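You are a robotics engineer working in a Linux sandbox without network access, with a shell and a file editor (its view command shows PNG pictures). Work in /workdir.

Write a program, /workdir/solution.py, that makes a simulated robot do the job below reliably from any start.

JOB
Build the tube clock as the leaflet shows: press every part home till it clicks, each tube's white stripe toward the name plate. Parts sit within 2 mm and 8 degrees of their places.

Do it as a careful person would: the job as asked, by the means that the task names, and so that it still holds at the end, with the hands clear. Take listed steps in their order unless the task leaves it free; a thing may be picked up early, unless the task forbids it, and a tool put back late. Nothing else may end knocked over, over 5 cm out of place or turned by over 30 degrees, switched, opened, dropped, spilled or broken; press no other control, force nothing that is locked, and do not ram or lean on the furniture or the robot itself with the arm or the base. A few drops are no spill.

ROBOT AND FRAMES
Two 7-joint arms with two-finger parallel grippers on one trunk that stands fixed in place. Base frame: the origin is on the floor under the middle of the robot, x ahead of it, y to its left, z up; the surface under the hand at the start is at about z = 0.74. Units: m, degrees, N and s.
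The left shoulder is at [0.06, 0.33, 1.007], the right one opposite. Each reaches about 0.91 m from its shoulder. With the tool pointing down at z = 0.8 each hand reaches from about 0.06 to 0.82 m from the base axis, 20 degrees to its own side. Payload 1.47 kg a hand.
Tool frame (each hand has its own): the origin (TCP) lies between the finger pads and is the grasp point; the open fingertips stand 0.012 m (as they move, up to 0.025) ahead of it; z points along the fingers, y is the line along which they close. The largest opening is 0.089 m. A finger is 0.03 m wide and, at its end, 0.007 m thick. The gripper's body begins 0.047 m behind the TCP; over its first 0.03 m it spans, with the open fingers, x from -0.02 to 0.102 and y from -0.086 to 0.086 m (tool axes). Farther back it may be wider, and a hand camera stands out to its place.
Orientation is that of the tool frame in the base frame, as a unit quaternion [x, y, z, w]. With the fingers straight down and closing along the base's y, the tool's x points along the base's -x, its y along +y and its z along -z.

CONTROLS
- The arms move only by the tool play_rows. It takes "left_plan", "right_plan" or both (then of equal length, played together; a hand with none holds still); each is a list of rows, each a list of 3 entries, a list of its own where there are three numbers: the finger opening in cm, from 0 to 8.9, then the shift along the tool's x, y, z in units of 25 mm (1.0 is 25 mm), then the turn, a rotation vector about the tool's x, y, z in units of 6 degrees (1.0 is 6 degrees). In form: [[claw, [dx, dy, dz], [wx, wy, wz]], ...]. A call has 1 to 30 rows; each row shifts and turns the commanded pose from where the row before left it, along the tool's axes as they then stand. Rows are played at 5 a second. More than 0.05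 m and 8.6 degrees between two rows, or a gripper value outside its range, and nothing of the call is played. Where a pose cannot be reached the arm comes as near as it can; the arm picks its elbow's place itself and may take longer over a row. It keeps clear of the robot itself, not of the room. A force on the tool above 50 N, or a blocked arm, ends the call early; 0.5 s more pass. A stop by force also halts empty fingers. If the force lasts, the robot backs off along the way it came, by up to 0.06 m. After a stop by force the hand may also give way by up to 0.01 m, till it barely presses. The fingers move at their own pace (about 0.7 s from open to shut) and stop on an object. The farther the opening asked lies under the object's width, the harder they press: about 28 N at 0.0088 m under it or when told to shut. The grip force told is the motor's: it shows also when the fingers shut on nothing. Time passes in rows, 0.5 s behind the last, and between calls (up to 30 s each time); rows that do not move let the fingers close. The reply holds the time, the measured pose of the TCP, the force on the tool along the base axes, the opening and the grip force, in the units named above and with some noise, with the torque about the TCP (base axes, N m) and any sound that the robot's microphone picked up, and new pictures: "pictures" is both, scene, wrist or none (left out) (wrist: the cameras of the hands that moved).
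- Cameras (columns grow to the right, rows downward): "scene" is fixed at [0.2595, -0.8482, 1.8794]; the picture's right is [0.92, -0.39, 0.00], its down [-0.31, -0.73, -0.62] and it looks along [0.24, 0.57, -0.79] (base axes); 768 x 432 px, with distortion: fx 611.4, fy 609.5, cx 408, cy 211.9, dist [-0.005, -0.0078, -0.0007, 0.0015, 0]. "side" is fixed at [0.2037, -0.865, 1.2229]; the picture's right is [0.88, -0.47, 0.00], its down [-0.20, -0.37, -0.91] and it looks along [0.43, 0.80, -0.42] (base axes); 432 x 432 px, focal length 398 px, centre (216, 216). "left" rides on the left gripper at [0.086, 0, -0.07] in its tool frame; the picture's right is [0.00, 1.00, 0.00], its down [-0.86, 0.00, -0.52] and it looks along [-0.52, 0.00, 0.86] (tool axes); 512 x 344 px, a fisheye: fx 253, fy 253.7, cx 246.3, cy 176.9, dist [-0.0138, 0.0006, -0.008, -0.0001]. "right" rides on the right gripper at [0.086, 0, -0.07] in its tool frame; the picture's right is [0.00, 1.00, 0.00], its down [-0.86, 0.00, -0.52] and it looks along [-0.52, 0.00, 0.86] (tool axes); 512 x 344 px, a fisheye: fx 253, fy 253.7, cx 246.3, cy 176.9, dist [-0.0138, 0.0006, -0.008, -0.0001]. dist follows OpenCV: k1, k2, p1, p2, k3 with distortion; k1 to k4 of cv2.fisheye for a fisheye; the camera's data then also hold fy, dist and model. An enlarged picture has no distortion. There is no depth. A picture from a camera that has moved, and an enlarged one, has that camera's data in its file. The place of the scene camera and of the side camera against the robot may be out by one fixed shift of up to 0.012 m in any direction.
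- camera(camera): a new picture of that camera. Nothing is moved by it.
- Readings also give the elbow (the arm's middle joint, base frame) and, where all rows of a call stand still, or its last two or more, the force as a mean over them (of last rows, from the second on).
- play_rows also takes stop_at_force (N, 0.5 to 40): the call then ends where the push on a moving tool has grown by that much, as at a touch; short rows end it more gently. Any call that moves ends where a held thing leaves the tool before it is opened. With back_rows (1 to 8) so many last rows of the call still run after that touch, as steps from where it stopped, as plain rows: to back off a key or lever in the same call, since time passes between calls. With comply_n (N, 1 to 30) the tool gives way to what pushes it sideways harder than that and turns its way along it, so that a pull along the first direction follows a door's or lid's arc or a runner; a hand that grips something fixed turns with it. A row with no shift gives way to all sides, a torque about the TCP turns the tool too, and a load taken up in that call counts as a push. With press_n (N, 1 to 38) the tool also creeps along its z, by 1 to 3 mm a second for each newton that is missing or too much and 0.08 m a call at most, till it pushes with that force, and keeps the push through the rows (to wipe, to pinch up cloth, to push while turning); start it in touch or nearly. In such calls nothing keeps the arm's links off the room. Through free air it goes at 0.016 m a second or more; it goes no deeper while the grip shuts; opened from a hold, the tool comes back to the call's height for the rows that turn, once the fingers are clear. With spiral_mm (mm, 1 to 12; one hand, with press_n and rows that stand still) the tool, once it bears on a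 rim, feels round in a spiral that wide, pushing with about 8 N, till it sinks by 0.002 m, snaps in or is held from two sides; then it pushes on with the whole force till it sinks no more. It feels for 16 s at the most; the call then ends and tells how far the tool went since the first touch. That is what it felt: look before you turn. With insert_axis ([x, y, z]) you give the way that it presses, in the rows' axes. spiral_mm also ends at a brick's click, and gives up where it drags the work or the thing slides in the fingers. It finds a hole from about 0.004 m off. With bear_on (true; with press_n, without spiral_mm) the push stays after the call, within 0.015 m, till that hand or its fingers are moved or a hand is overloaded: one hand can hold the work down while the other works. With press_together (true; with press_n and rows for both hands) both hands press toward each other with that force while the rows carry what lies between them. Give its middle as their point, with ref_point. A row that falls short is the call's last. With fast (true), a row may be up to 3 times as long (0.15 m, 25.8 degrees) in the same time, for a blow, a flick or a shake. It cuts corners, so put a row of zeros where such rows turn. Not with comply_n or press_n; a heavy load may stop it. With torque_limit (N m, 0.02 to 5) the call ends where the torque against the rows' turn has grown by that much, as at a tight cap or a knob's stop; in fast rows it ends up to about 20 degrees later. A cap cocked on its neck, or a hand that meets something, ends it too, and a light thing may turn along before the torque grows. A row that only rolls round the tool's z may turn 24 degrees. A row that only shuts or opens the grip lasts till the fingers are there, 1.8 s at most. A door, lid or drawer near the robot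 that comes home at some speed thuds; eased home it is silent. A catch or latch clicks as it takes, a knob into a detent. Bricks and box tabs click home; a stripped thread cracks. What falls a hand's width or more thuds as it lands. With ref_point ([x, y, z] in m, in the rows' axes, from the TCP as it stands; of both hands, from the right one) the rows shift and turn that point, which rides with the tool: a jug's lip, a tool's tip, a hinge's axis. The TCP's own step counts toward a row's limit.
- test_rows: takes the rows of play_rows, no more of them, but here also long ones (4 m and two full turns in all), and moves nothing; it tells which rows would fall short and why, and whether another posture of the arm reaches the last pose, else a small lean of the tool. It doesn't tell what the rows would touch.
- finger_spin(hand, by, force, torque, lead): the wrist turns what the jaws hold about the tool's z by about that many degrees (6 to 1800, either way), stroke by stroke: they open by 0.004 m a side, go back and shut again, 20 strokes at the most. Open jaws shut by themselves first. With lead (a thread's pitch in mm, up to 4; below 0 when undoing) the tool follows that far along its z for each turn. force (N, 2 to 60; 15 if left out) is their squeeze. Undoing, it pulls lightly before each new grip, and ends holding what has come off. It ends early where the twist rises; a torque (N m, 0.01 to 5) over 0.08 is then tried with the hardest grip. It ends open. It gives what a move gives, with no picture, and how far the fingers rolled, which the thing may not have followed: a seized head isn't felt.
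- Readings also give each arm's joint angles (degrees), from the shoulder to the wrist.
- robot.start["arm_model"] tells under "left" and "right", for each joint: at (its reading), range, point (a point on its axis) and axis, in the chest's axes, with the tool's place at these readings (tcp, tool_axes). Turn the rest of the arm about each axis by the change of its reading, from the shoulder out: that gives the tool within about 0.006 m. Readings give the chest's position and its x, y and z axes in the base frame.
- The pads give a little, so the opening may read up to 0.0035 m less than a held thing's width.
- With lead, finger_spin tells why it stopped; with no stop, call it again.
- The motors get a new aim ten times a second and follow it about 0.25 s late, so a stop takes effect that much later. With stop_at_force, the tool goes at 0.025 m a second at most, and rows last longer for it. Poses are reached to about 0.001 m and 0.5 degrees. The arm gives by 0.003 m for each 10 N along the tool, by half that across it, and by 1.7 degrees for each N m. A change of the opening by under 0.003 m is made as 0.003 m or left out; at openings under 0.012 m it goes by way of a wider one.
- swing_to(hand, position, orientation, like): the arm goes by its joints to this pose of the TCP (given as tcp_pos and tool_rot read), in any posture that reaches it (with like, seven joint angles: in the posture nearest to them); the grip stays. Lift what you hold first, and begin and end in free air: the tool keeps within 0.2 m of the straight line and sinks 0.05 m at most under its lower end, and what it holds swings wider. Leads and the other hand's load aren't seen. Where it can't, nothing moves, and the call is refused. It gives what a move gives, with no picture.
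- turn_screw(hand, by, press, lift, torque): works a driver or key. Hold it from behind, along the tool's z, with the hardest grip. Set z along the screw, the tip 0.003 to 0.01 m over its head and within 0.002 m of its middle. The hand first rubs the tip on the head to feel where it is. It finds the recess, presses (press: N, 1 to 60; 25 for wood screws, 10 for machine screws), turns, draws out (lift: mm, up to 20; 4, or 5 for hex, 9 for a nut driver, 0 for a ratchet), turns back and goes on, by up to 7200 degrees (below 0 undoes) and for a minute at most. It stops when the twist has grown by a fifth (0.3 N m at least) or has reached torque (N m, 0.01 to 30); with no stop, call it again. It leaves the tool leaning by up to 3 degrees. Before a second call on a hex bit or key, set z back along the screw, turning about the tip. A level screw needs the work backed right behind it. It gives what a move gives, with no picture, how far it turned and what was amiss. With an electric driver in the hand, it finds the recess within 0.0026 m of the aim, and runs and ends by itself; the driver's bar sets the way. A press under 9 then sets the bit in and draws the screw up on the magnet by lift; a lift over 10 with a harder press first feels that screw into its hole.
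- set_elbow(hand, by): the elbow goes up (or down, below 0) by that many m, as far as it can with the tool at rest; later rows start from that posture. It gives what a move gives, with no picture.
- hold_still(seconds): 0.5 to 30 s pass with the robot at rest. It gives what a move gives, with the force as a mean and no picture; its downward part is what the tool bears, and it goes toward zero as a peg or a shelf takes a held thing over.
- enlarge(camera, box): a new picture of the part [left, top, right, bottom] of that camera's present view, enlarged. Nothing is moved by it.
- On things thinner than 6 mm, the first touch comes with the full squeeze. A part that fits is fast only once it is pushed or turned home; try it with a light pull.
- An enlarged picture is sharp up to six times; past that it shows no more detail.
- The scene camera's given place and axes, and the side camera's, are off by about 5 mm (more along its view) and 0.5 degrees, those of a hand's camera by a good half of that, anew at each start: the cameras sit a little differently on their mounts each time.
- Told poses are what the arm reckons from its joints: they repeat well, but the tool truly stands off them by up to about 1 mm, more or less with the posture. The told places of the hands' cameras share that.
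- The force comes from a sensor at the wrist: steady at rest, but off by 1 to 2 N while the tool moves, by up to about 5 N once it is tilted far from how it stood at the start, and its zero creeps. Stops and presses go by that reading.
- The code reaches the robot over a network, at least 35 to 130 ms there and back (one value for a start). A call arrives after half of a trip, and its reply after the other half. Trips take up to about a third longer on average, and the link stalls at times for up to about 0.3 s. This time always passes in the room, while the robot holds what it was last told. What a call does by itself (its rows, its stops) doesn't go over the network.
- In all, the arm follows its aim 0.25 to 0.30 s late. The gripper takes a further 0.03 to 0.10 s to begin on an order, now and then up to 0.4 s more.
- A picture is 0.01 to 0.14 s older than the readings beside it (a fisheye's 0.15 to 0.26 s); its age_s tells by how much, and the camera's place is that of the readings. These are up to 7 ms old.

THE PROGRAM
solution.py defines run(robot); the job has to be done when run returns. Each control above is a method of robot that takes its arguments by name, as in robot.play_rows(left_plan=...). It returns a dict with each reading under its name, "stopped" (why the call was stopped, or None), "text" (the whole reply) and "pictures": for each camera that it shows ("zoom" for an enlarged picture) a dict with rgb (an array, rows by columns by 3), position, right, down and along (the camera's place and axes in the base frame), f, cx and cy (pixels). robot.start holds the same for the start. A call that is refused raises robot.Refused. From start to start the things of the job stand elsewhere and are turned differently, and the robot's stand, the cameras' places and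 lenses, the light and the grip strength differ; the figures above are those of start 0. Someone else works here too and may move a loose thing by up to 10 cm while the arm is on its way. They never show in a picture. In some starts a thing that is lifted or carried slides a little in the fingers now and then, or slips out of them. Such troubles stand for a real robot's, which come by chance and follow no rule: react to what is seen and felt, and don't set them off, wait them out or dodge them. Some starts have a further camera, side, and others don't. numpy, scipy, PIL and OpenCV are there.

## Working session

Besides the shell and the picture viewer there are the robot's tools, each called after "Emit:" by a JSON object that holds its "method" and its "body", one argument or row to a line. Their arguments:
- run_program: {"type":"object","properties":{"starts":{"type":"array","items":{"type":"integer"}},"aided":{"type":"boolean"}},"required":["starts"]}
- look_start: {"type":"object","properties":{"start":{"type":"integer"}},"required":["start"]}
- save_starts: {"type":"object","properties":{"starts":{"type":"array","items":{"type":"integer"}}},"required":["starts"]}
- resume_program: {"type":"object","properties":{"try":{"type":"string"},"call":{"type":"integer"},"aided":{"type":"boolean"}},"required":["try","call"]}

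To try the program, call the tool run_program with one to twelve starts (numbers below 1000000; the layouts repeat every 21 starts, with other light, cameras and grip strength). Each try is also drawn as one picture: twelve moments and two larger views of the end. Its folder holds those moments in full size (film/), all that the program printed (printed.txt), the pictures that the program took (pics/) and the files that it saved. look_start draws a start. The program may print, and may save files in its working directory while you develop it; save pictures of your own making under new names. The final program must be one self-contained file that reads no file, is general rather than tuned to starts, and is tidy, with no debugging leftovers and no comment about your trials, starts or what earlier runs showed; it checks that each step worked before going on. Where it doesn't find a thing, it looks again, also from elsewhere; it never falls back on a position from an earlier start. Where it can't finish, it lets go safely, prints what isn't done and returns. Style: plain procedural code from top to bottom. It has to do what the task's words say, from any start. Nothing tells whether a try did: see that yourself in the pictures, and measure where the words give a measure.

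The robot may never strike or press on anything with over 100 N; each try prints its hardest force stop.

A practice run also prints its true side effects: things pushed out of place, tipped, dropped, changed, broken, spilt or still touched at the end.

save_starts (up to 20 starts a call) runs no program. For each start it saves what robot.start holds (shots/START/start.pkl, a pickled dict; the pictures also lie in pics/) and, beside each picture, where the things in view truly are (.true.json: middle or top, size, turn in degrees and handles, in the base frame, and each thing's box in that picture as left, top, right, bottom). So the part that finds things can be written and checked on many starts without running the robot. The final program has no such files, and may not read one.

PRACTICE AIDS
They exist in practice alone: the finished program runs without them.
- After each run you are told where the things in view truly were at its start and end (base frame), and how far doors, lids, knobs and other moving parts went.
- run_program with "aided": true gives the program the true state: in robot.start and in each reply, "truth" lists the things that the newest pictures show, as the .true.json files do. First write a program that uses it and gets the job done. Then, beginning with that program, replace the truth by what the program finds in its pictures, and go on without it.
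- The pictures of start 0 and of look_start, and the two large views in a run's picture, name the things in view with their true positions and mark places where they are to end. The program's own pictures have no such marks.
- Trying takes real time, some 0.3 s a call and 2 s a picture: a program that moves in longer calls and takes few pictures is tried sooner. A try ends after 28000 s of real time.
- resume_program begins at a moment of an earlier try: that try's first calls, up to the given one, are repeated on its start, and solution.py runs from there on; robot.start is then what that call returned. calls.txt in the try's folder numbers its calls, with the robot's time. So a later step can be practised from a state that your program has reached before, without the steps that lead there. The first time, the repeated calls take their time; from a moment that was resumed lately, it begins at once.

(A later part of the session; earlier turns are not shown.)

View /workdir/v/a.png

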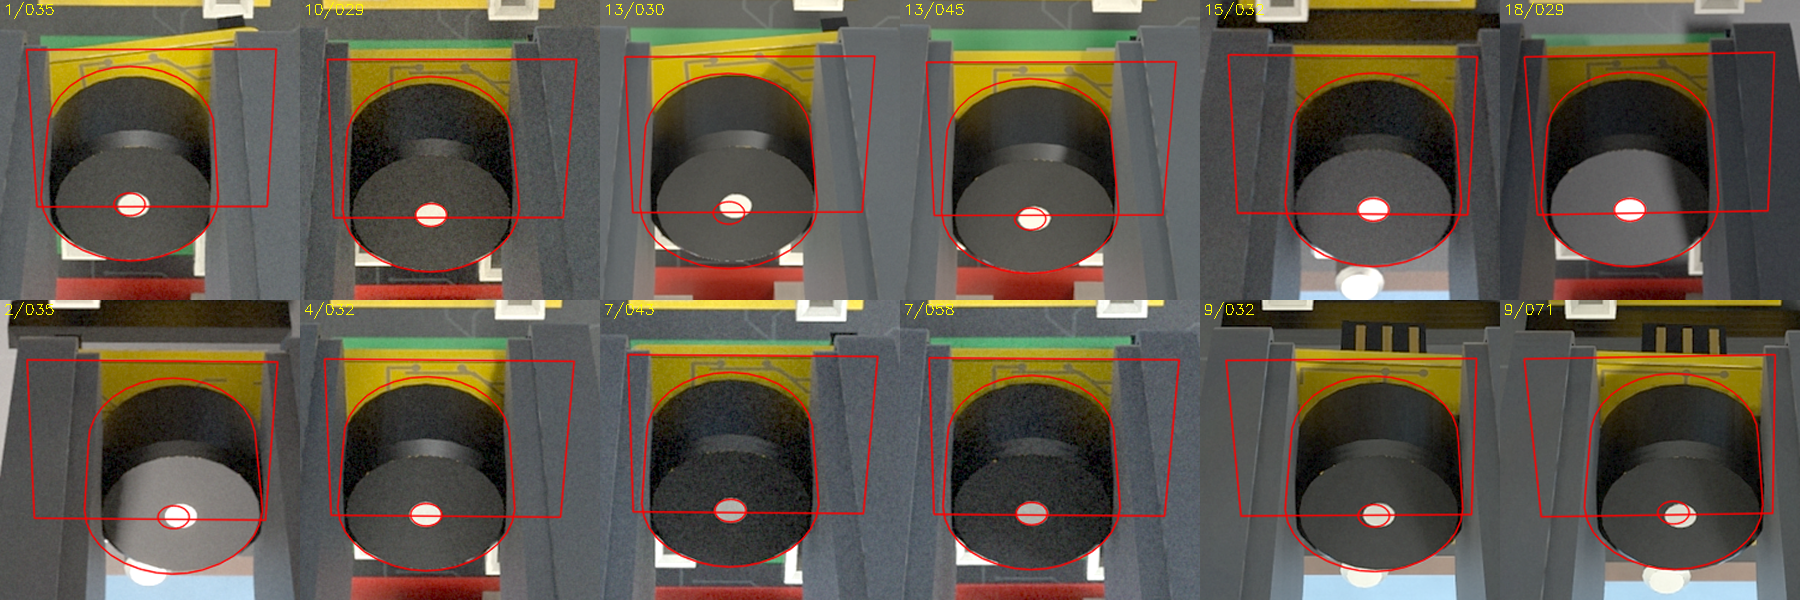

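```bash
cd /workdir; ls; wc -l src/*; cat dev/build.sh; cat src/a_geom.py src/b_model.py
```

```text
__pycache__
dev
pics
runs
shots
solution.py
src
start0
v
   65 src/a_geom.py
   70 src/b_model.py
  126 src/c_vision.py
  169 src/d_find.py
  192 src/e_motion.py
  106 src/f_world.py
  162 src/g_plan.py
  226 src/h_job.py
 1116 total
#!/bin/bash
cd /workdir; cat src/[a-h]_*.py > solution.py; for f in "$@"; do cat dev/$f.py >> solution.py; done; python3 -c "import ast;ast.parse(open('/workdir/solution.py').read())" && python3 -m pyflakes solution.py 2>/dev/null | grep -v "redefinition"; wc -l solution.py
from functools import cache
from itertools import islice

import cv2
import numpy as np
from scipy.ndimage import map_coordinates
from scipy.spatial.transform import Rotation

MM = 0.001
TABLE_Z = 0.74
HANDS = ("left", "right")
X, Y, Z = np.eye(3)


# ---------------------------------------------------------------- poses

def shift(x=0.0, y=0.0, z=0.0):
    """A pose (4 x 4) that only translates."""
    pose = np.eye(4)
    pose[:3, 3] = x, y, z
    return pose


def spin(axis, degrees):
    """A pose that only turns; the axis may carry a length of its own."""
    pose = np.eye(4)
    pose[:3, :3] = cv2.Rodrigues(np.radians(degrees) * np.asarray(axis, float))[0]
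    return pose


def turned_about(point, yaw):
    """A turn about the upright through a point."""
    return shift(*point) @ spin(Z, yaw) @ shift(*-point)


def inverse(pose):
    return np.linalg.inv(pose)


def place(pose, points):
    return np.asarray(points) @ pose[:3, :3].T + pose[:3, 3]


def turn_vector(pose):
    """The turn of a pose as a rotation vector in degrees."""
    return np.degrees(Rotation.from_matrix(pose[:3, :3]).as_rotvec())


def heading(vector):
    return np.degrees(np.arctan2(vector[1], vector[0]))


def wrap(degrees):
    return (degrees + 180) % 360 - 180


def tilt_of(pose):
    return np.degrees(np.arccos(np.clip(pose[2, 2], -1, 1)))


def apart(a, b):
    """The level distance between two poses."""
    return np.hypot(*(a[:2, 3] - b[:2, 3]))


# ---------------------------------------------------------------- shapes
# A thing is a list of convex solids (colour, corners, traced), lowest first, given in mm
# from the middle of its foot. The outlines of the traced solids serve for measuring.

def block(colour, x, y, z0, z1, half_x, half_y, traced=False):
    corners = [[x + a * half_x, y + b * half_y, z] for z in {z0, z1} for a in (-1, 1) for b in (-1, 1)]
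    return colour, np.array(corners) * MM, traced


def lathe(colour, x, y, profile, traced=False):
    """A round solid from its (height, radius) pairs."""
    angles = np.arange(32) * np.pi / 16
    corners = [[x + r * np.cos(a), y + r * np.sin(a), z] for z, r in profile for a in angles]
    return colour, np.array(corners) * MM, traced


def board(colour, length):
    return [block("black", 0, -9, 0, 6, length / 2 - 3, 1.3), block("black", 0, 9, 0, 6, length / 2 - 6, 1.3),
            block(colour, 0, 0, 6, 7.6, length / 2, 11.5), block(colour, 0, 0, 7.6, 7.6, length / 2, 11.5, True)]


MODULES = {"timer": (-10, 28, "red"), "logic": (-54, 44, "blue"),
           "buzzer": (66, 20, "yellow"), "power": (30, 36, "green")}
TUBE_XS = (-101, -71, -15, 15, 71, 101)
LAMP_XS = (-43, 43)
KNOB_XS = (-108, 108)

SHAPES = {
    "timer": board("red", 28) + [
        block("silver", 10.5, 2, 7.6, 10.8, 1.2, 3.8), lathe("black", -2, 1.8, [(7.6, 9), (13.6, 9)]),
        lathe("black", -2, 1.8, [(13.6, 8.3), (15.6, 8.3)]), lathe("silver", -2, 1.8, [(15.6, 7.9)], True)],
    "logic": board("blue", 44) + [
        block("black", 13, 1.5, 7.6, 9.6, 5, 4.5), block("silver", -7, 1.6, 7.6, 15.6, 12, 8.5),
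        block("silver", -7, 1.6, 15.5, 15.5, 11.6, 8.1, True)],
    "buzzer": board("yellow", 20) + [
        lathe("black", 0, 2, [(7.6, 8), (16.5, 8), (17.3, 7.2)], True), lathe("silver", 0, 2, [(17.3, 1.4)], True)],
    "power": board("green", 36) + [
        lathe("navy", 10, 2, [(7.6, 4.4), (18.3, 4.4)], True), block("yellow", -6, 1.5, 7.6, 18.1, 8.3, 8.2, True),
        block("black", -6, 1.5, 18.5, 18.5, 2.8, 8.3)],
    "hood": [block("smoke", 0, 0, 0, 26.3, 84.3, 20, True)],
    "knob": [lathe("shade", 0, 0, [(0, 11), (15, 11)]), lathe("brass", 0, 0, [(15, 10.45)], True)],
    "lamp": [lathe("brass", 0, 0, [(0, 2.3), (7, 2.3)]), lathe("black", 0, 0, [(6.8, 5.45), (25.3, 5.45)], True),
             lathe("orange", 0, 0, [(25.3, 4), (38.7, 4), (40.7, 3.46), (42.2, 2), (42.7, 0.5)], True)],
    "tube": [lathe("black", 0, 0, [(0, 6), (7.5, 6)]), lathe("black", 0, 0, [(7.6, 10.9), (16.3, 10.9)], True),
             lathe("glass", 0, 0, [(17, 9.3), (54, 9.3), (59, 5)]), lathe("beige", 0, 0, [(49, 7.6)], True)],
    "plinth": [block("brown", 0, 0, 0, 22, 129.5, 57), block("black", 0, 0, 23.6, 23.6, 124, 51.5)]
    + [block(colour, x, 27, 23.6, 23.6, length / 2 + 1, 14) for x, length, colour in MODULES.values()]
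    + [block("white", x, y, 29.8, 29.8, length / 2 - short, 3.06, True)
       for x, length, _ in MODULES.values() for y, short in ((18, 1.28), (36, 4.28))]
    + [lathe("white", x, -26, [(30.2, 12 if x in TUBE_XS else 6)], True) for x in TUBE_XS + LAMP_XS],
}


def tip_reach(gap):
    """How far the fingertips stand ahead of the TCP at an opening."""
    return np.sqrt(0.055 ** 2 - ((gap - 0.019) / 2) ** 2) - 0.0296


def hand_solids(gap):
    """The gripper in its tool frame: both fingers with their knuckles, then palm, wrist and cameras."""
    half, tip = gap / 2 / MM, tip_reach(gap) / MM
    solids = []
    for side in (-1, 1):
        solids += [block("hand", 0, side * (half + 3.5), tip - 12, tip, 15, 3.5),
                   block("hand", 0, side * (half + 7), tip - 47, tip - 12, 15.5, 7),
                   block("hand", 0, side * (34 + 0.7 * half), -70, tip - 47, 13, 24)]
    return solids + [block("hand", 0, 0, -90, -47, 24, 52), block("hand", 0, 0, -260, -90, 42, 50),
                     block("hand", 88, 0, -100, -60, 18, 15), block("hand", -48, 0, -125, -80, 14, 17)]
```

```bash
cd /workdir; cat src/c_vision.py src/d_find.py
```

```text
# ---------------------------------------------------------------- pictures

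def project(picture, points):
    """The pixels at which points of the base frame show."""
    local = place(inverse(picture["pose"]), points)
    x, y, z = local[..., 0], local[..., 1], local[..., 2]
    if picture.get("model") == "fisheye":
        radius = np.maximum(np.hypot(x, y), 1e-9)
        angle = np.arctan2(radius, z)
        scale = angle * np.polyval(np.r_[picture["dist"][::-1], 1], angle ** 2) / radius
    else:
        scale = 1 / np.maximum(z, 1e-3)
    return np.stack([picture["cx"] + picture["f"] * x * scale,
                     picture["cy"] + picture.get("fy", picture["f"]) * y * scale], -1)


def camera_pose(picture):
    pose = shift(*picture["position"])
    pose[:3, :3] = np.array([picture["right"], picture["down"], picture["along"]]).T
    return pose


def remount(picture, correction):
    """The picture with its camera set right on its mount."""
    mount = picture["mount"] @ correction
    return dict(picture, mount=mount, pose=mount @ inverse(picture["mount"]) @ picture["pose"])


def draw_solids(picture, solids, pose, size):
    """A map of which solid (counted from 1) shows at each pixel."""
    labels = np.zeros(size, np.uint8)
    for number, (_, corners, _) in enumerate(solids, 1):
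        hull = cv2.convexHull(project(picture, place(pose, corners)).astype(np.float32))
        cv2.fillConvexPoly(labels, np.round(hull * 16).astype(np.int32), number, shift=4)
    return labels


def outline(picture, corners, pose):
    """Points along a solid's outline as the camera sees it, with their outward directions."""
    pixels = project(picture, place(pose, corners))
    order = cv2.convexHull(pixels.astype(np.float32), returnPoints=False).ravel()
    ring = np.r_[order, order[0]]
    run = np.r_[0, np.cumsum(np.linalg.norm(np.diff(corners[ring], axis=0), axis=1))]
    steps = np.linspace(0, run[-1], int(np.clip(run[-1] / (2 * MM), 16, 80)), endpoint=False) + 0.3 * MM
    points = np.stack([np.interp(steps, run, corners[ring, k]) for k in range(3)], 1)
    along = np.diff(pixels[ring], axis=0)[np.searchsorted(run, steps).clip(1, len(order)) - 1]
    return points, along[:, ::-1] * [1, -1] / np.maximum(np.linalg.norm(along, axis=1), 1e-9)[:, None]


def sample(image, pixels, order=1):
    """An image's values at pixels; 0 outside it."""
    return map_coordinates(image, [pixels[..., 1], pixels[..., 0]], order=order)


def trace_edges(picture, solids, pose, reach):
    """Find a thing's outlines within reach (m) of where the pose puts them.

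    Gives the model's points, the pixels found for them, the outward directions, the pixels
    per metre and the edges' contrast."""
    labels = draw_solids(picture, solids, pose, picture["free"].shape)
    found = [(np.zeros((0, 3)), np.zeros((0, 2)), np.zeros((0, 2)), np.zeros(0), np.zeros(0))]
    for number, (colour, corners, traced) in enumerate(solids, 1):
        if not traced:
            continue
        points, normals = outline(picture, corners, pose)
        pixels = project(picture, place(pose, points))
        scale = picture["f"] / np.linalg.norm(place(pose, corners.mean(0)) - picture["pose"][:3, 3])
        steps = np.arange(-1, 1.001, 0.5 / max(2.5, round(reach * scale))) * max(2.5, round(reach * scale))
        lines = pixels[:, None] + steps[:, None] * normals[:, None]
        seen = (sample(labels, pixels - 2 * normals, 0) == number) & (sample(labels, pixels + 2 * normals, 0) < number)
        seen &= sample(picture["free"], lines, 0).all(1)
        if not seen.any():
            continue
        points, normals, pixels, lines = points[seen], normals[seen], pixels[seen], lines[seen]
        across = normals[:, None, ::-1] * [1.5, -1.5]
        profiles = np.stack([sum(sample(layer, lines + k * across) for k in (-1, 0, 1)) / 3
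                             for layer in picture["layers"]], -1)
        rim = np.stack([sample(layer, pixels - max(3, reach * scale / 2) * normals) for layer in picture["layers"]], -1)
        unlike = np.linalg.norm(profiles - (255 if colour == "white" else np.median(rim, 0)), axis=-1)
        rise = unlike[:, 2:] - unlike[:, :-2]
        rows, peak = np.arange(len(rise)), rise[:, 1:-1].argmax(1) + 1
        before, top, after = (rise[rows, peak + k] for k in (-1, 0, 1))
        offset = steps[peak + 1] + 0.25 * (before - after) / np.minimum(before - 2 * top + after, -1e-6)
        contrast = top * (top >= before) * (top >= after)
        found.append((points, pixels + offset[:, None] * normals, normals, np.full(len(points), scale), contrast))
    return [np.concatenate(column) for column in zip(*found)]


def nudge(values):
    """A small motion from three shifts (mm) and three turns (degrees)."""
    return shift(*np.asarray(values[:3]) * MM) @ spin(values[3:6], 1)


def fit_pose(pictures, solids, pose, slack, reach=3.0, mount_slack=1e-3):
    """Refine a pose by a thing's outlines.

    slack tells how far it may be off in its own axes (three times mm, three times degrees).
    Gives the pose, the share of the outline that agrees and the correction of the camera."""
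    slack = np.r_[np.maximum(slack, 1e-3), np.ones(6) * mount_slack]
    values, share = np.zeros(12), 0.0

    def corrected(values):
        return pose @ nudge(values[:6] * slack[:6]), [remount(p, nudge(values[6:] * slack[6:])) for p in pictures]

    def misses(values):
        now, views = corrected(values)
        return np.concatenate([((project(view, place(now, points)) - pixels) * normals).sum(1) / scale / MM
                               for view, (points, pixels, normals, scale, _) in zip(views, edges)])

    for step in reach, max(0.6 * reach, 0.8), max(0.3 * reach, 0.8), 0.8, 0.6:
        now, views = corrected(values)
        edges = [trace_edges(view, solids, now, step * MM) for view in views]
        weight = np.clip((np.concatenate([edge[4] for edge in edges]) - 1) / 3, 0, 1)
        if weight.sum() < 8:
            return pose, 0.0, np.eye(4)
        miss = misses(values)
        slopes = np.stack([(misses(values + 0.01 * unit) - miss) / 0.01 for unit in np.eye(12)], 1)
        change = np.zeros(12)
        for width in np.geomspace(step, 0.25 * step, 8):
            trust = weight / (1 + ((miss + slopes @ change) / width) ** 2) ** 2 / (3 * width) ** 2
            change = -np.linalg.solve(slopes.T * trust @ slopes + np.eye(12), slopes.T * trust @ miss + values)
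        values = values + change
        share = np.mean((np.abs(miss + slopes @ change) < 0.35) & (weight > 0.3))
    return corrected(values)[0], share, nudge(values[6:] * slack[6:])


# ---------------------------------------------------------------- finding things

# Red over green, blue over green and brightness, as logarithms against the table: middle and spread.
COLOURS = {
    "table": ((0, 0, 0), (0.035, 0.03, 0.25)), "wood": ((0.5, -0.58, 0.2), (0.05, 0.07, 0.2)),
    "black": ((0.16, -0.1, -0.95), (0.12, 0.1, 0.33)), "brown": ((0.42, -0.26, -0.48), (0.1, 0.09, 0.22)),
    "red": ((1, -0.22, -0.7), (0.33, 0.08, 0.4)), "blue": ((-0.08, 0.27, -0.55), (0.18, 0.13, 0.25)),
    "yellow": ((0.42, -0.95, 0), (0.08, 0.38, 0.3)), "green": ((-0.3, -0.55, -0.42), (0.27, 0.16, 0.22)),
    "brass": ((0.46, -0.9, 0.1), (0.05, 0.14, 0.35)), "shade": ((0.25, -0.45, -0.45), (0.14, 0.2, 0.25)),
    "orange": ((0.8, -0.6, -0.4), (0.15, 0.22, 0.28)), "navy": ((0.13, 0.03, -0.86), (0.1, 0.18, 0.3)),
    "silver": ((0.27, -0.22, 0.45), (0.05, 0.05, 0.4)), "white": ((0.28, -0.24, 0.25), (0.05, 0.05, 0.5)),
    "beige": ((0.28, -0.25, 0.1), (0.05, 0.05, 0.22)), "smoke": ((0.23, -0.14, -0.17), (0.04, 0.04, 0.15)),
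    "glass": ((0.14, -0.09, -0.21), (0.09, 0.08, 0.3)),
}
LAYER = {colour: number for number, colour in enumerate(COLOURS)}

# The colours that give a thing away, each with the height (mm) at which it shows on an upright thing.
KEYS = {"timer": {"red": 8}, "logic": {"blue": 8, "silver": 15}, "buzzer": {"yellow": 8, "black": 16},
        "power": {"green": 8, "yellow": 17}, "hood": {"smoke": 26}, "knob": {"brass": 14},
        "lamp": {"orange": 34}, "tube": {"black": 12, "beige": 50}, "plinth": {"black": 24}}
ROUND = ("knob", "lamp", "tube")
# The angles by which a thing may have tipped over, each with how far (mm) it is then off the table.
TIPS = {"lamp": [(90, 0), (45, 7)], "tube": [(88, 0)]}

CELL = 2 * MM
GRID = np.stack(np.meshgrid(np.arange(0.25, 1.05, CELL), np.arange(-0.75, 0.8, CELL), [TABLE_Z], indexing="ij"), -1)[:, :, 0]


def cell_of(points):
    """Row and column of points in the maps of the table."""
    cells = np.round((np.asarray(points)[..., :2] - GRID[0, 0, :2]) / CELL).astype(int)
    return tuple(np.moveaxis(cells.clip(0, np.array(GRID.shape[:2]) - 1), -1, 0))


def weigh_colours(picture, thinning=1):
    """The picture, with every so many pixels kept, and how strongly each speaks for each colour."""
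    picture = dict(picture, **{key: picture[key] / thinning for key in ("f", "fy", "cx", "cy") if key in picture})
    picture["free"] = picture["free"][::thinning, ::thinning]
    picture["layers"] = red, _, blue = [layer[::thinning, ::thinning] for layer in picture["layers"]]
    table = blue >= min(1.25, np.quantile(blue / (red + 2), 0.9)) * (red + 2)
    logs = [np.log(layer / (np.median(layer[table]) + 1) + 0.1) for layer in picture["layers"]]
    features = logs[0] - logs[1], logs[2] - logs[1], logs[1]
    density = np.stack([(1 + sum(((feature - m) / s) ** 2 for feature, m, s in zip(features, middle, spread)) / 6) ** -4
                        / float(np.prod(spread)) for middle, spread in COLOURS.values()])
    others = density[1:].mean(0) + 2
    evidence = np.log(density / (0.5 * density[0] + others)).clip(-1.5, 1.5)
    evidence[0] = np.log(density[0] / others).clip(-2, 0.7)
    ground = np.maximum(evidence[0], evidence[LAYER["wood"]].clip(-2, 0.4))
    return dict(picture, evidence=np.r_[evidence, [ground]] * picture["free"])


def table_map(pictures, colour, height):
    """How strongly the pictures speak for a colour at a height (mm) over each cell of the table."""
    total, weight = -0.3, 0.3
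    for picture in pictures:
        if height not in picture.setdefault("cells", {}):
            picture["cells"][height] = project(picture, GRID + height * MM * Z).astype(np.float32)
        evidence, free = (cv2.remap(layer, picture["cells"][height], None, cv2.INTER_LINEAR)
                          for layer in (picture["evidence"][LAYER[colour]], picture["free"].astype(np.float32)))
        nearness = (0.4 / np.linalg.norm(GRID - picture["pose"][:3, 3], axis=-1)) ** 2
        total, weight = total + nearness * evidence, weight + nearness * free
    return total / weight


def corners_of(solids, pose):
    return place(pose, np.concatenate([corners for _, corners, _ in solids]))


def middle_of(solids, pose):
    corners = corners_of(solids, np.eye(4))
    return place(pose, (corners.min(0) + corners.max(0)) / 2)


def resting(solids, turn, spot):
    """The pose of a thing that is turned so and rests on the table with its middle over the spot."""
    x, y, _ = spot - middle_of(solids, turn)
    return shift(x, y, TABLE_Z - corners_of(solids, turn)[:, 2].min()) @ turn


def agreement(pictures, solids, pose, shifts):
    """For each shift of the pose, how well the thing's colours and the bare table or wood round it match the pictures."""
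    middle, total, weight = middle_of(solids, pose), 0, 1e-9
    layers = np.array([-1] + [LAYER[colour] for colour, _, _ in solids])
    for picture in pictures:
        scale = picture["f"] / np.linalg.norm(middle - picture["pose"][:3, 3])
        rim = int(3 * MM * scale + 1.5)
        pixels = project(picture, corners_of(solids, pose))
        corner, size = pixels.min(0).astype(int) - rim, np.ptp(pixels, axis=0).astype(int) + 2 * rim + 2
        labels = draw_solids(dict(picture, cx=picture["cx"] - corner[0], cy=picture["cy"] - corner[1]),
                             solids, pose, size[::-1])
        rows, columns = np.nonzero(cv2.dilate(labels, np.ones((2 * rim + 1,) * 2, np.uint8)))
        chosen = np.linspace(0, len(rows) - 1, min(len(rows), 250 + 50 * len(solids))).astype(int)
        rows, columns = rows[chosen], columns[chosen]
        moves = np.round(project(picture, middle + shifts) - project(picture, middle)).astype(int) + corner
        at = tuple((moves[:, k, None] + index).clip(0, limit - 1)
                   for k, index, limit in zip((1, 0), (rows, columns), picture["free"].shape))
        labels = labels[rows, columns]
        share = np.where(labels > 0, 1 / max(1, np.sum(labels > 0)), 0.5 / max(1, np.sum(labels == 0)))
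        seen = picture["free"][at] @ (share * (labels > 0))
        total = total + scale * (seen * (picture["evidence"][(layers[labels],) + at] @ share) - 0.1 * (1 - seen))
        weight = weight + scale * (0.9 * seen + 0.1)
    return total / weight


def match(pictures, solids, poses, radius):
    """The best score and pose of a thing that is within a radius, and a few degrees of yaw, of one of the poses."""
    best = -np.inf, None
    for yaw_step in 4, 1.5, 0:
        steps = np.linspace(-radius, radius, 2 * int(min(radius / (1.5 * MM), 6)) + 1)
        shifts = np.stack(np.meshgrid(steps, steps, [0]), -1).reshape(-1, 3)
        for pose in poses:
            scores = agreement(pictures, solids, pose, shifts) - (0.15 if tilt_of(pose) > 5 else 0)
            if scores.max() > best[0]:
                best = scores.max(), shift(*shifts[scores.argmax()]) @ pose
        radius = max(radius / 3, 1.6 * MM)
        poses = [turned_about(middle_of(solids, best[1]), k * yaw_step) @ best[1] for k in (0, -1, 1, -2, 2)]
    return best


def ways_to_rest(kind, spot):
    """The poses in which a thing may be found at a spot: upright, or fallen over."""
    return [shift(z=height * MM) @ resting(SHAPES[kind], spin(Z, yaw) @ spin(Y if kind in ROUND else X, tip), spot)
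            for tip, height in [(0, 0)] + TIPS.get(kind, [])
            for yaw in ([0] if kind in ROUND and tip % 180 == 0 else range(0, 360, 15))]


def candidates(pictures, kind, allowed, count):
    """The places at which a kind's colours show best, with bare table round them."""
    sizes = np.ptp(corners_of(SHAPES[kind], np.eye(4)), axis=0)
    upright, fallen = (np.mean([table_map(pictures, colour, min(height, most)) for colour, height in KEYS[kind].items()], 0)
                       for most in (100, 8))
    bare = 0.6 * table_map(pictures, "table", 8)
    blur = 0.25 * sizes[:2].min() / CELL
    strength = np.max([cv2.GaussianBlur(colours - bare, (0, 0), blur)
                       + cv2.GaussianBlur(1.7 * bare - colours, (0, 0), 5 * blur) for colours in (upright, fallen)], 0)
    strength[~allowed] = -np.inf
    spots = []
    for _ in range(count):
        spots.append(GRID[np.unravel_index(strength.argmax(), strength.shape)])
        strength[np.linalg.norm(GRID - spots[-1], axis=-1) < max(0.5 * sizes.max(), 0.025)] = -np.inf
    return spots


def best_views(pictures, spot):
    """The three nearest pictures that show a spot."""
    seeing = [picture for picture in pictures if sample(picture["free"], project(picture, spot[None]), 0)[0]]
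    return sorted(seeing, key=lambda picture: np.linalg.norm(picture["pose"][:3, 3] - spot))[:3]


def search(pictures, kind, solids, allowed, count):
    """The likeliest poses of things of a kind, each with its score, the best first."""
    radius = {"plinth": 0.06, "hood": 0.05}.get(kind, 0.015)
    found = [match(best_views(pictures, spot), solids, ways_to_rest(kind, spot), radius)
             for spot in candidates(pictures, kind, allowed, count) if best_views(pictures, spot)]
    return sorted(found, key=lambda entry: -entry[0])


def stripe_heading(picture, pose):
    """Which way a standing tube's white stripe faces, or None if the picture does not show it."""
    angles = heading(picture["pose"][:3, 3] - pose[:3, 3]) + np.arange(-84, 85)
    ring = 11 * MM * np.stack([np.cos(np.radians(angles)), np.sin(np.radians(angles)), 0 * angles], 1)
    pixels = project(picture, pose[:3, 3] + ring[:, None] + np.outer(np.arange(10, 14.1, 0.5) * MM, Z))
    light = np.median(np.log(sample(np.min(picture["layers"], 0), pixels) + 8), 1)
    sums = np.convolve(light, np.ones(8) / 8, "valid")
    contrast = np.minimum(sums[12:-20], sums[20:-12]) - np.maximum(sums[:-32], sums[32:])
    if contrast.max() < 0.5:
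        return None
    near = np.abs(np.arange(len(light)) - contrast.argmax() - 19.5) < 16
    return np.average(angles[near], weights=np.clip(2 * (light[near] - light[near].min()) / np.ptp(light[near]) - 0.7, 0, 0.6))
```

```bash
cd /workdir; cat src/e_motion.py src/f_world.py
```

```text
# ---------------------------------------------------------------- arms

ARMS = {}
SIDE = {"left": 1, "right": -1}
SWING_Z = 0.95
SWING_RADIUS = 0.64


class Setback(Exception):
    """A step did not work and has to be tried afresh."""


def take_readings(reply):
    """Keep the newest readings of both arms."""
    for hand, arm in ARMS.items():
        if hand + "_tcp_pos" in reply:
            arm["tool"] = shift(*reply[hand + "_tcp_pos"])
            arm["tool"][:3, :3] = Rotation.from_quat(reply[hand + "_tool_rot"]).as_matrix()
            arm["gap"] = reply[hand + "_finger_gap"]
            arm["joints"] = np.array(reply[hand + "_joint angles"])
    return reply


def learn_arms(start):
    for hand in HANDS:
        model, chest = start["arm_model"][hand], np.array(start["chest position"])
        rest = shift(*(chest + model["tcp"]))
        rest[:3, :3] = Rotation.from_matrix(np.array(model["tool_axes"]).T).as_matrix()
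        axes = np.array(model["axis"])
        ARMS[hand] = {"at": np.array(model["at"]), "range": np.array(model["range"]), "rest": rest,
                      "points": chest + model["point"], "axes": axes / np.linalg.norm(axes, axis=1)[:, None],
                      "opening": start[hand + "_finger_gap"], "lens": start["pictures"][hand], "fix": np.eye(4),
                      "load": None, "parked": False}
    take_readings(start)
    for arm in ARMS.values():
        arm["mount"] = inverse(arm["tool"]) @ camera_pose(arm["lens"])
        arm["aim"] = arm["tool"]


def arm_chain(hand, joints):
    """The tool's pose and each joint's point and axis at these joint angles."""
    arm, moved, points, axes = ARMS[hand], np.eye(4), [], []
    for point, axis, angle in zip(arm["points"], arm["axes"], joints - arm["at"]):
        points.append(place(moved, point))
        axes.append(moved[:3, :3] @ axis)
        link = spin(axis, angle)
        link[:3, 3] = point - link[:3, :3] @ point
        moved = moved @ link
    return moved @ arm["rest"], np.array(points), np.array(axes)


def joints_for(hand, tool):
    """Joint angles of the elbow-up posture for a tool pose, or None if it is out of easy reach."""
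    arm = ARMS[hand]
    wrist = place(tool, -0.25 * Z) - arm["points"][0]
    joints = np.array([heading(wrist) * arm["axes"][0, 2], 20, 0, 90, 0, 70, 0])
    now, _, axes = arm_chain(hand, joints)
    joints[6] = heading([now[:3, 0] @ tool[:3, 0], np.cross(now[:3, 0], tool[:3, 0]) @ axes[6]])
    low, high = arm["range"][:, 0] + 10, arm["range"][:, 1] - 10
    ease = np.array([1, 1, 0.35, 1, 0.6, 1, 1])
    for _ in range(25):
        now, points, axes = arm_chain(hand, joints)
        miss = np.r_[tool[:3, 3] - now[:3, 3], 0.25 * cv2.Rodrigues(tool[:3, :3] @ now[:3, :3].T)[0].ravel()]
        if np.linalg.norm(miss) < 0.3 * MM:
            return joints if np.all((low < joints) & (joints < high)) else None
        jacobian = np.vstack([np.cross(axes, now[:3, 3] - points).T, 0.25 * axes.T]) * ease
        change = np.degrees(jacobian.T @ np.linalg.solve(jacobian @ jacobian.T + 2e-4 * np.eye(6), miss)) * ease
        joints = joints + change * min(1, 25 / np.abs(change).max())
    return None


def tool_down(yaw, lean=0.0):
    """The tool pointing down with its camera toward yaw, leaning so that the camera rises."""
    return spin(Z, yaw) @ spin(Y, -lean) @ spin(X, 180)


def raised(pose, height):
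    return shift(z=height) @ pose


def overhead(hand, tool):
    """The pose over a tool pose from which the arm swings clear of everything."""
    outward = tool[:2, 3] - ARMS[hand]["points"][0, :2]
    return shift(*outward * min(0, SWING_RADIUS / np.linalg.norm(outward) - 1), max(0, SWING_Z - tool[2, 3])) @ tool


def check_load(hand):
    arm = ARMS[hand]
    if arm["load"] and arm["gap"] < arm["load"]["width"] - 3.5 * MM:
        raise Setback(f"the {arm['load']['kind']} slipped")


def play(robot, hand, poses, **options):
    """Lead the tool through poses, one a row. Unless the options ask for one, a stop is a setback."""
    arm, rows = ARMS[hand], []
    for pose in poses:
        step, arm["aim"] = inverse(arm["aim"]) @ pose, pose
        rows.append([arm["opening"] * 100, (step[:3, 3] / 0.025).tolist(), (turn_vector(step) / 6).tolist()])
    for first in range(0, len(rows), 30):
        reply = take_readings(robot.play_rows(**{hand + "_plan": rows[first:first + 30]}, **options))
        if reply["stopped"]:
            break
    short = np.linalg.norm(arm["aim"][:3, 3] - arm["tool"][:3, 3]) > 5 * MM
    if reply["stopped"] or short or "press_n" in options:
        arm["aim"] = arm["tool"]
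    check_load(hand)
    if not options and (reply["stopped"] or short):
        raise Setback(f"the {hand} arm was held up: {reply['stopped'] or 'it fell short'}")
    return reply


def stay(robot, hand, rows, **options):
    return play(robot, hand, [ARMS[hand]["aim"]] * rows, **options)


def move_straight(robot, hand, goal, pace=0.035, **options):
    """Move the tool along a line, by pace (m) a row."""
    start = ARMS[hand]["aim"]
    way, turn = goal[:3, 3] - start[:3, 3], turn_vector(inverse(start) @ goal)
    count = int(max(np.linalg.norm(way) / pace, np.linalg.norm(turn) / 8)) + 1
    return play(robot, hand, [shift(*way * k / count) @ start @ spin(turn, k / count) for k in range(1, count + 1)], **options)


def set_opening(robot, hand, opening):
    ARMS[hand]["opening"] = float(np.clip(opening, 0, 0.089))
    return stay(robot, hand, 2)


def swing(robot, hand, goal):
    """Take the tool to a pose in free air, by way of the poses overhead."""
    arm, over = ARMS[hand], overhead(hand, goal)
    joints = joints_for(hand, over)
    if joints is None:
        raise Setback("a pose is out of reach")
    if not np.allclose(overhead(hand, arm["aim"]), arm["aim"], atol=2 * MM):
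        move_straight(robot, hand, overhead(hand, arm["aim"]))
    reply = take_readings(robot.swing_to(hand=hand, position=over[:3, 3].tolist(), like=joints.tolist(),
                                         orientation=Rotation.from_matrix(over[:3, :3]).as_quat().tolist()))
    arm["aim"] = arm["tool"] if reply["stopped"] else over
    check_load(hand)
    if reply["stopped"]:
        raise Setback(f"the {hand} arm was held up: {reply['stopped']}")
    if not np.allclose(over, goal):
        move_straight(robot, hand, goal)


def park(robot, hand):
    if not ARMS[hand]["parked"]:
        swing(robot, hand, shift(0.28, 0.5 * SIDE[hand], 1.03) @ tool_down(35 * SIDE[hand]))
        ARMS[hand]["parked"] = True


def travel(robot, hand, goal):
    """Swing one arm to a pose, with the other out of its way."""
    park(robot, HANDS[hand == "left"])
    ARMS[hand]["parked"] = False
    swing(robot, hand, goal)


def prepare(hand, picture):
    """Add to a hand camera's picture its pose, its smoothed layers and where the hand hides nothing."""
    arm = ARMS[hand]
    mount = arm["tool"] @ arm["mount"]
    picture = remount(dict(picture, pose=camera_pose(dict(picture, position=mount[:3, 3])), mount=mount), arm["fix"])
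    free = draw_solids(picture, hand_solids(arm["gap"])[:7], arm["tool"], picture["rgb"].shape[:2]) == 0
    if picture.get("model") == "fisheye":
        rows, columns = np.indices(free.shape)
        free &= np.hypot(columns - picture["cx"], rows - picture["cy"]) < picture["f"]
    picture["free"] = cv2.erode(free.astype(np.uint8), np.ones((15, 15), np.uint8), borderValue=0)
    picture["layers"] = cv2.split(cv2.GaussianBlur(picture["rgb"].astype(np.float32), (0, 0), 0.8))
    return picture


def wide_view(robot, hand):
    take_readings(robot.hold_still(seconds=0.5))
    return prepare(hand, robot.camera(camera=hand)["pictures"][hand])


def close_up(robot, hand, points, margin=0.012):
    """An enlarged picture around points of the base frame."""
    arm = ARMS[hand]
    take_readings(robot.hold_still(seconds=0.5))
    lens = dict(arm["lens"], pose=arm["tool"] @ arm["mount"])
    pixels = project(lens, points)
    distance = np.linalg.norm(np.mean(points, 0) - lens["pose"][:3, 3])
    size = np.array(lens["rgb"].shape[1::-1])
    half = np.clip(np.ptp(pixels, axis=0).max() / 2 + margin * lens["f"] / distance, 43, 150)
    middle = np.clip((pixels.min(0) + pixels.max(0)) / 2, half, size - half)
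    box = np.r_[middle - half, middle + half].astype(int).tolist()
    return prepare(hand, robot.enlarge(camera=hand, box=box)["pictures"]["zoom"])


# ---------------------------------------------------------------- what is where

WORLD = {"plinth": None, "measured": False, "seated": []}
# Where the TCP goes to look over the table (ahead, to its own side), and how far the tool leans there.
VIEWS = ((0.4, 0.45, 45), (0.68, 0.42, 35), (0.66, 0.12, 35), (0.41, 0.08, 45))
WORK_AREA = (np.abs(GRID[..., 0] - 0.64) < 0.32) & (np.abs(GRID[..., 1]) < 0.7)
# Scores of a wide view above which a tall part is taken to stand there.
LIKELY = {"hood": 0.2, "lamp": -0.7, "tube": -0.1}


def untraced(solids, pose):
    return [(colour, place(pose, corners), False) for colour, corners, _ in solids]


def assembly():
    """The plinth with the parts that sit on it, as one thing."""
    return SHAPES["plinth"] + [solid for kind, seat in WORLD["seated"] for solid in untraced(SHAPES[kind], seat)]


def widened(heights, margin):
    return cv2.dilate(heights, cv2.getStructuringElement(cv2.MORPH_ELLIPSE, (2 * round(margin / CELL) + 1,) * 2))


def footprint(solids, pose, margin):
    """A map of a thing's heights over the table, widened by a margin."""
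    heights = np.zeros(GRID.shape[:2], np.float32)
    for _, corners, _ in sorted(untraced(solids, pose), key=lambda solid: solid[1][:, 2].max()):
        hull = cv2.convexHull(np.stack(cell_of(corners)[::-1], 1).astype(np.int32))
        cv2.fillConvexPoly(heights, hull, corners[:, 2].max() - TABLE_Z)
    return widened(heights, margin)


def map_heights(pictures):
    """How high things stand on the table: racks and small things by a rule of thumb, large ones as steep slopes."""
    bare = table_map(pictures, "table", 8)
    bare[footprint(SHAPES["plinth"], WORLD["plinth"], 0.014) > 0] = 1
    covered = (bare < -1.1).astype(np.uint8)
    large = cv2.morphologyEx(covered, cv2.MORPH_OPEN, np.ones((35, 35), np.uint8))
    wood = cv2.morphologyEx((table_map(pictures, "wood", 15) > 0).astype(np.uint8), cv2.MORPH_OPEN, np.ones((4, 4), np.uint8))
    wood = cv2.morphologyEx(wood, cv2.MORPH_CLOSE, np.ones((9, 9), np.uint8))
    WORLD["fixed"] = np.maximum(0.015 * wood, 0.02 * large + 2.5 * CELL * cv2.distanceTransform(large, cv2.DIST_L2, 3))
    WORLD["loose"] = np.maximum(0.02 * covered * (1 - widened(wood, 0.006)), 0.0005 * (bare < -0.5))


def note_part(kind, pose):
    WORLD["loose"] = np.maximum(WORLD["loose"], footprint(SHAPES[kind], pose, 0.002))


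def forget_part(kind, pose):
    """Take a part out of the map of obstacles, and its place out of the lists of finds."""
    under = footprint(SHAPES[kind], pose, 0.006)
    blobs = cv2.connectedComponents((WORLD["loose"] > 0).astype(np.uint8))[1]
    WORLD["loose"][np.isin(blobs, blobs[under > 0]) & (widened(under, 0.014) > 0)] = 0
    spot = middle_of(SHAPES[kind], pose)
    for other, finds in WORLD["finds"].items():
        finds[:] = [(score, find) for score, find in finds
                    if np.hypot(*(middle_of(SHAPES[other], find) - spot)[:2]) > (0.05 if other == "hood" else 0.015)]


def calibrate(robot, hand):
    """Measure the plinth from three sides, and from this how the hand's camera sits on its mount."""
    arm, plinth, pictures = ARMS[hand], WORLD["plinth"], []
    outward = heading(plinth[:3, 3] - arm["points"][0])
    for side, along in (-120, 0.03), (0, -0.03), (120, 0):
        tool = shift(*place(plinth, [along, 0, 0.15 + along])) @ tool_down(outward + side)
        travel(robot, hand, shift(*overhead(hand, tool)[:2, 3] - tool[:2, 3]) @ tool)
        pictures.append(close_up(robot, hand, corners_of(SHAPES["plinth"], plinth), 0))
    seen = [match([weigh_colours(picture, 2)], assembly(), [plinth], 0.015)[1] for picture in pictures]
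    plinth = shift(*np.mean(seen, 0)[:3, 3]) @ spin(Z, heading(np.mean(seen, 0)[:3, 0]))
    fix = shift(*np.mean([(plinth - pose)[:3, 3] @ picture["mount"][:3, :3] for pose, picture in zip(seen, pictures)], 0))
    rings = [(colour, corners, traced and len(corners) > 4) for colour, corners, traced in assembly()]
    for solids, reach in (rings, 4), (assembly(), 1):
        views = [remount(picture, fix) for picture in pictures]
        plinth, share, more = fit_pose(views, solids, plinth, [3, 3, 0, 0, 0, 2], reach, [2, 2, 3, 0.3, 0.3, 0.3])
        fix = fix @ more
    if share < 0.5:
        raise Setback("the plinth could not be measured")
    WORLD["plinth"], arm["fix"] = plinth, arm["fix"] @ fix


def survey(robot, kinds):
    """Look over the table with both hands for the plinth, the parts still needed and what is in the way."""
    pictures = []
    for hand in HANDS:
        set_opening(robot, hand, 0.089)
        for ahead, aside, lean in VIEWS:
            travel(robot, hand, shift(ahead, aside * SIDE[hand], 1.03) @ tool_down(0, lean))
            pictures.append(weigh_colours(wide_view(robot, hand)))
    score, plinth = search(pictures, "plinth", assembly(), WORK_AREA, 2)[0]
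    if score < -0.4:
        raise Setback("the plinth is not to be seen")
    known = WORLD["plinth"]
    if not WORLD["measured"] or apart(known, plinth) > 0.012 or abs(heading((inverse(known) @ plinth)[:2, 0])) > 5:
        WORLD.update(plinth=plinth, measured=False)
        for hand in HANDS[::-1]:
            calibrate(robot, hand)
        WORLD["measured"] = True
    map_heights(pictures)
    allowed = WORK_AREA & (footprint(SHAPES["plinth"], WORLD["plinth"], 0.004) == 0)
    WORLD["finds"] = {kind: search(pictures, kind, SHAPES[kind], allowed, kinds.count(kind) + 5) for kind in set(kinds)}
    for kind, least in LIKELY.items():
        for score, pose in WORLD["finds"].get(kind, [])[:kinds.count(kind)]:
            if score > least:
                note_part(kind, pose)
```

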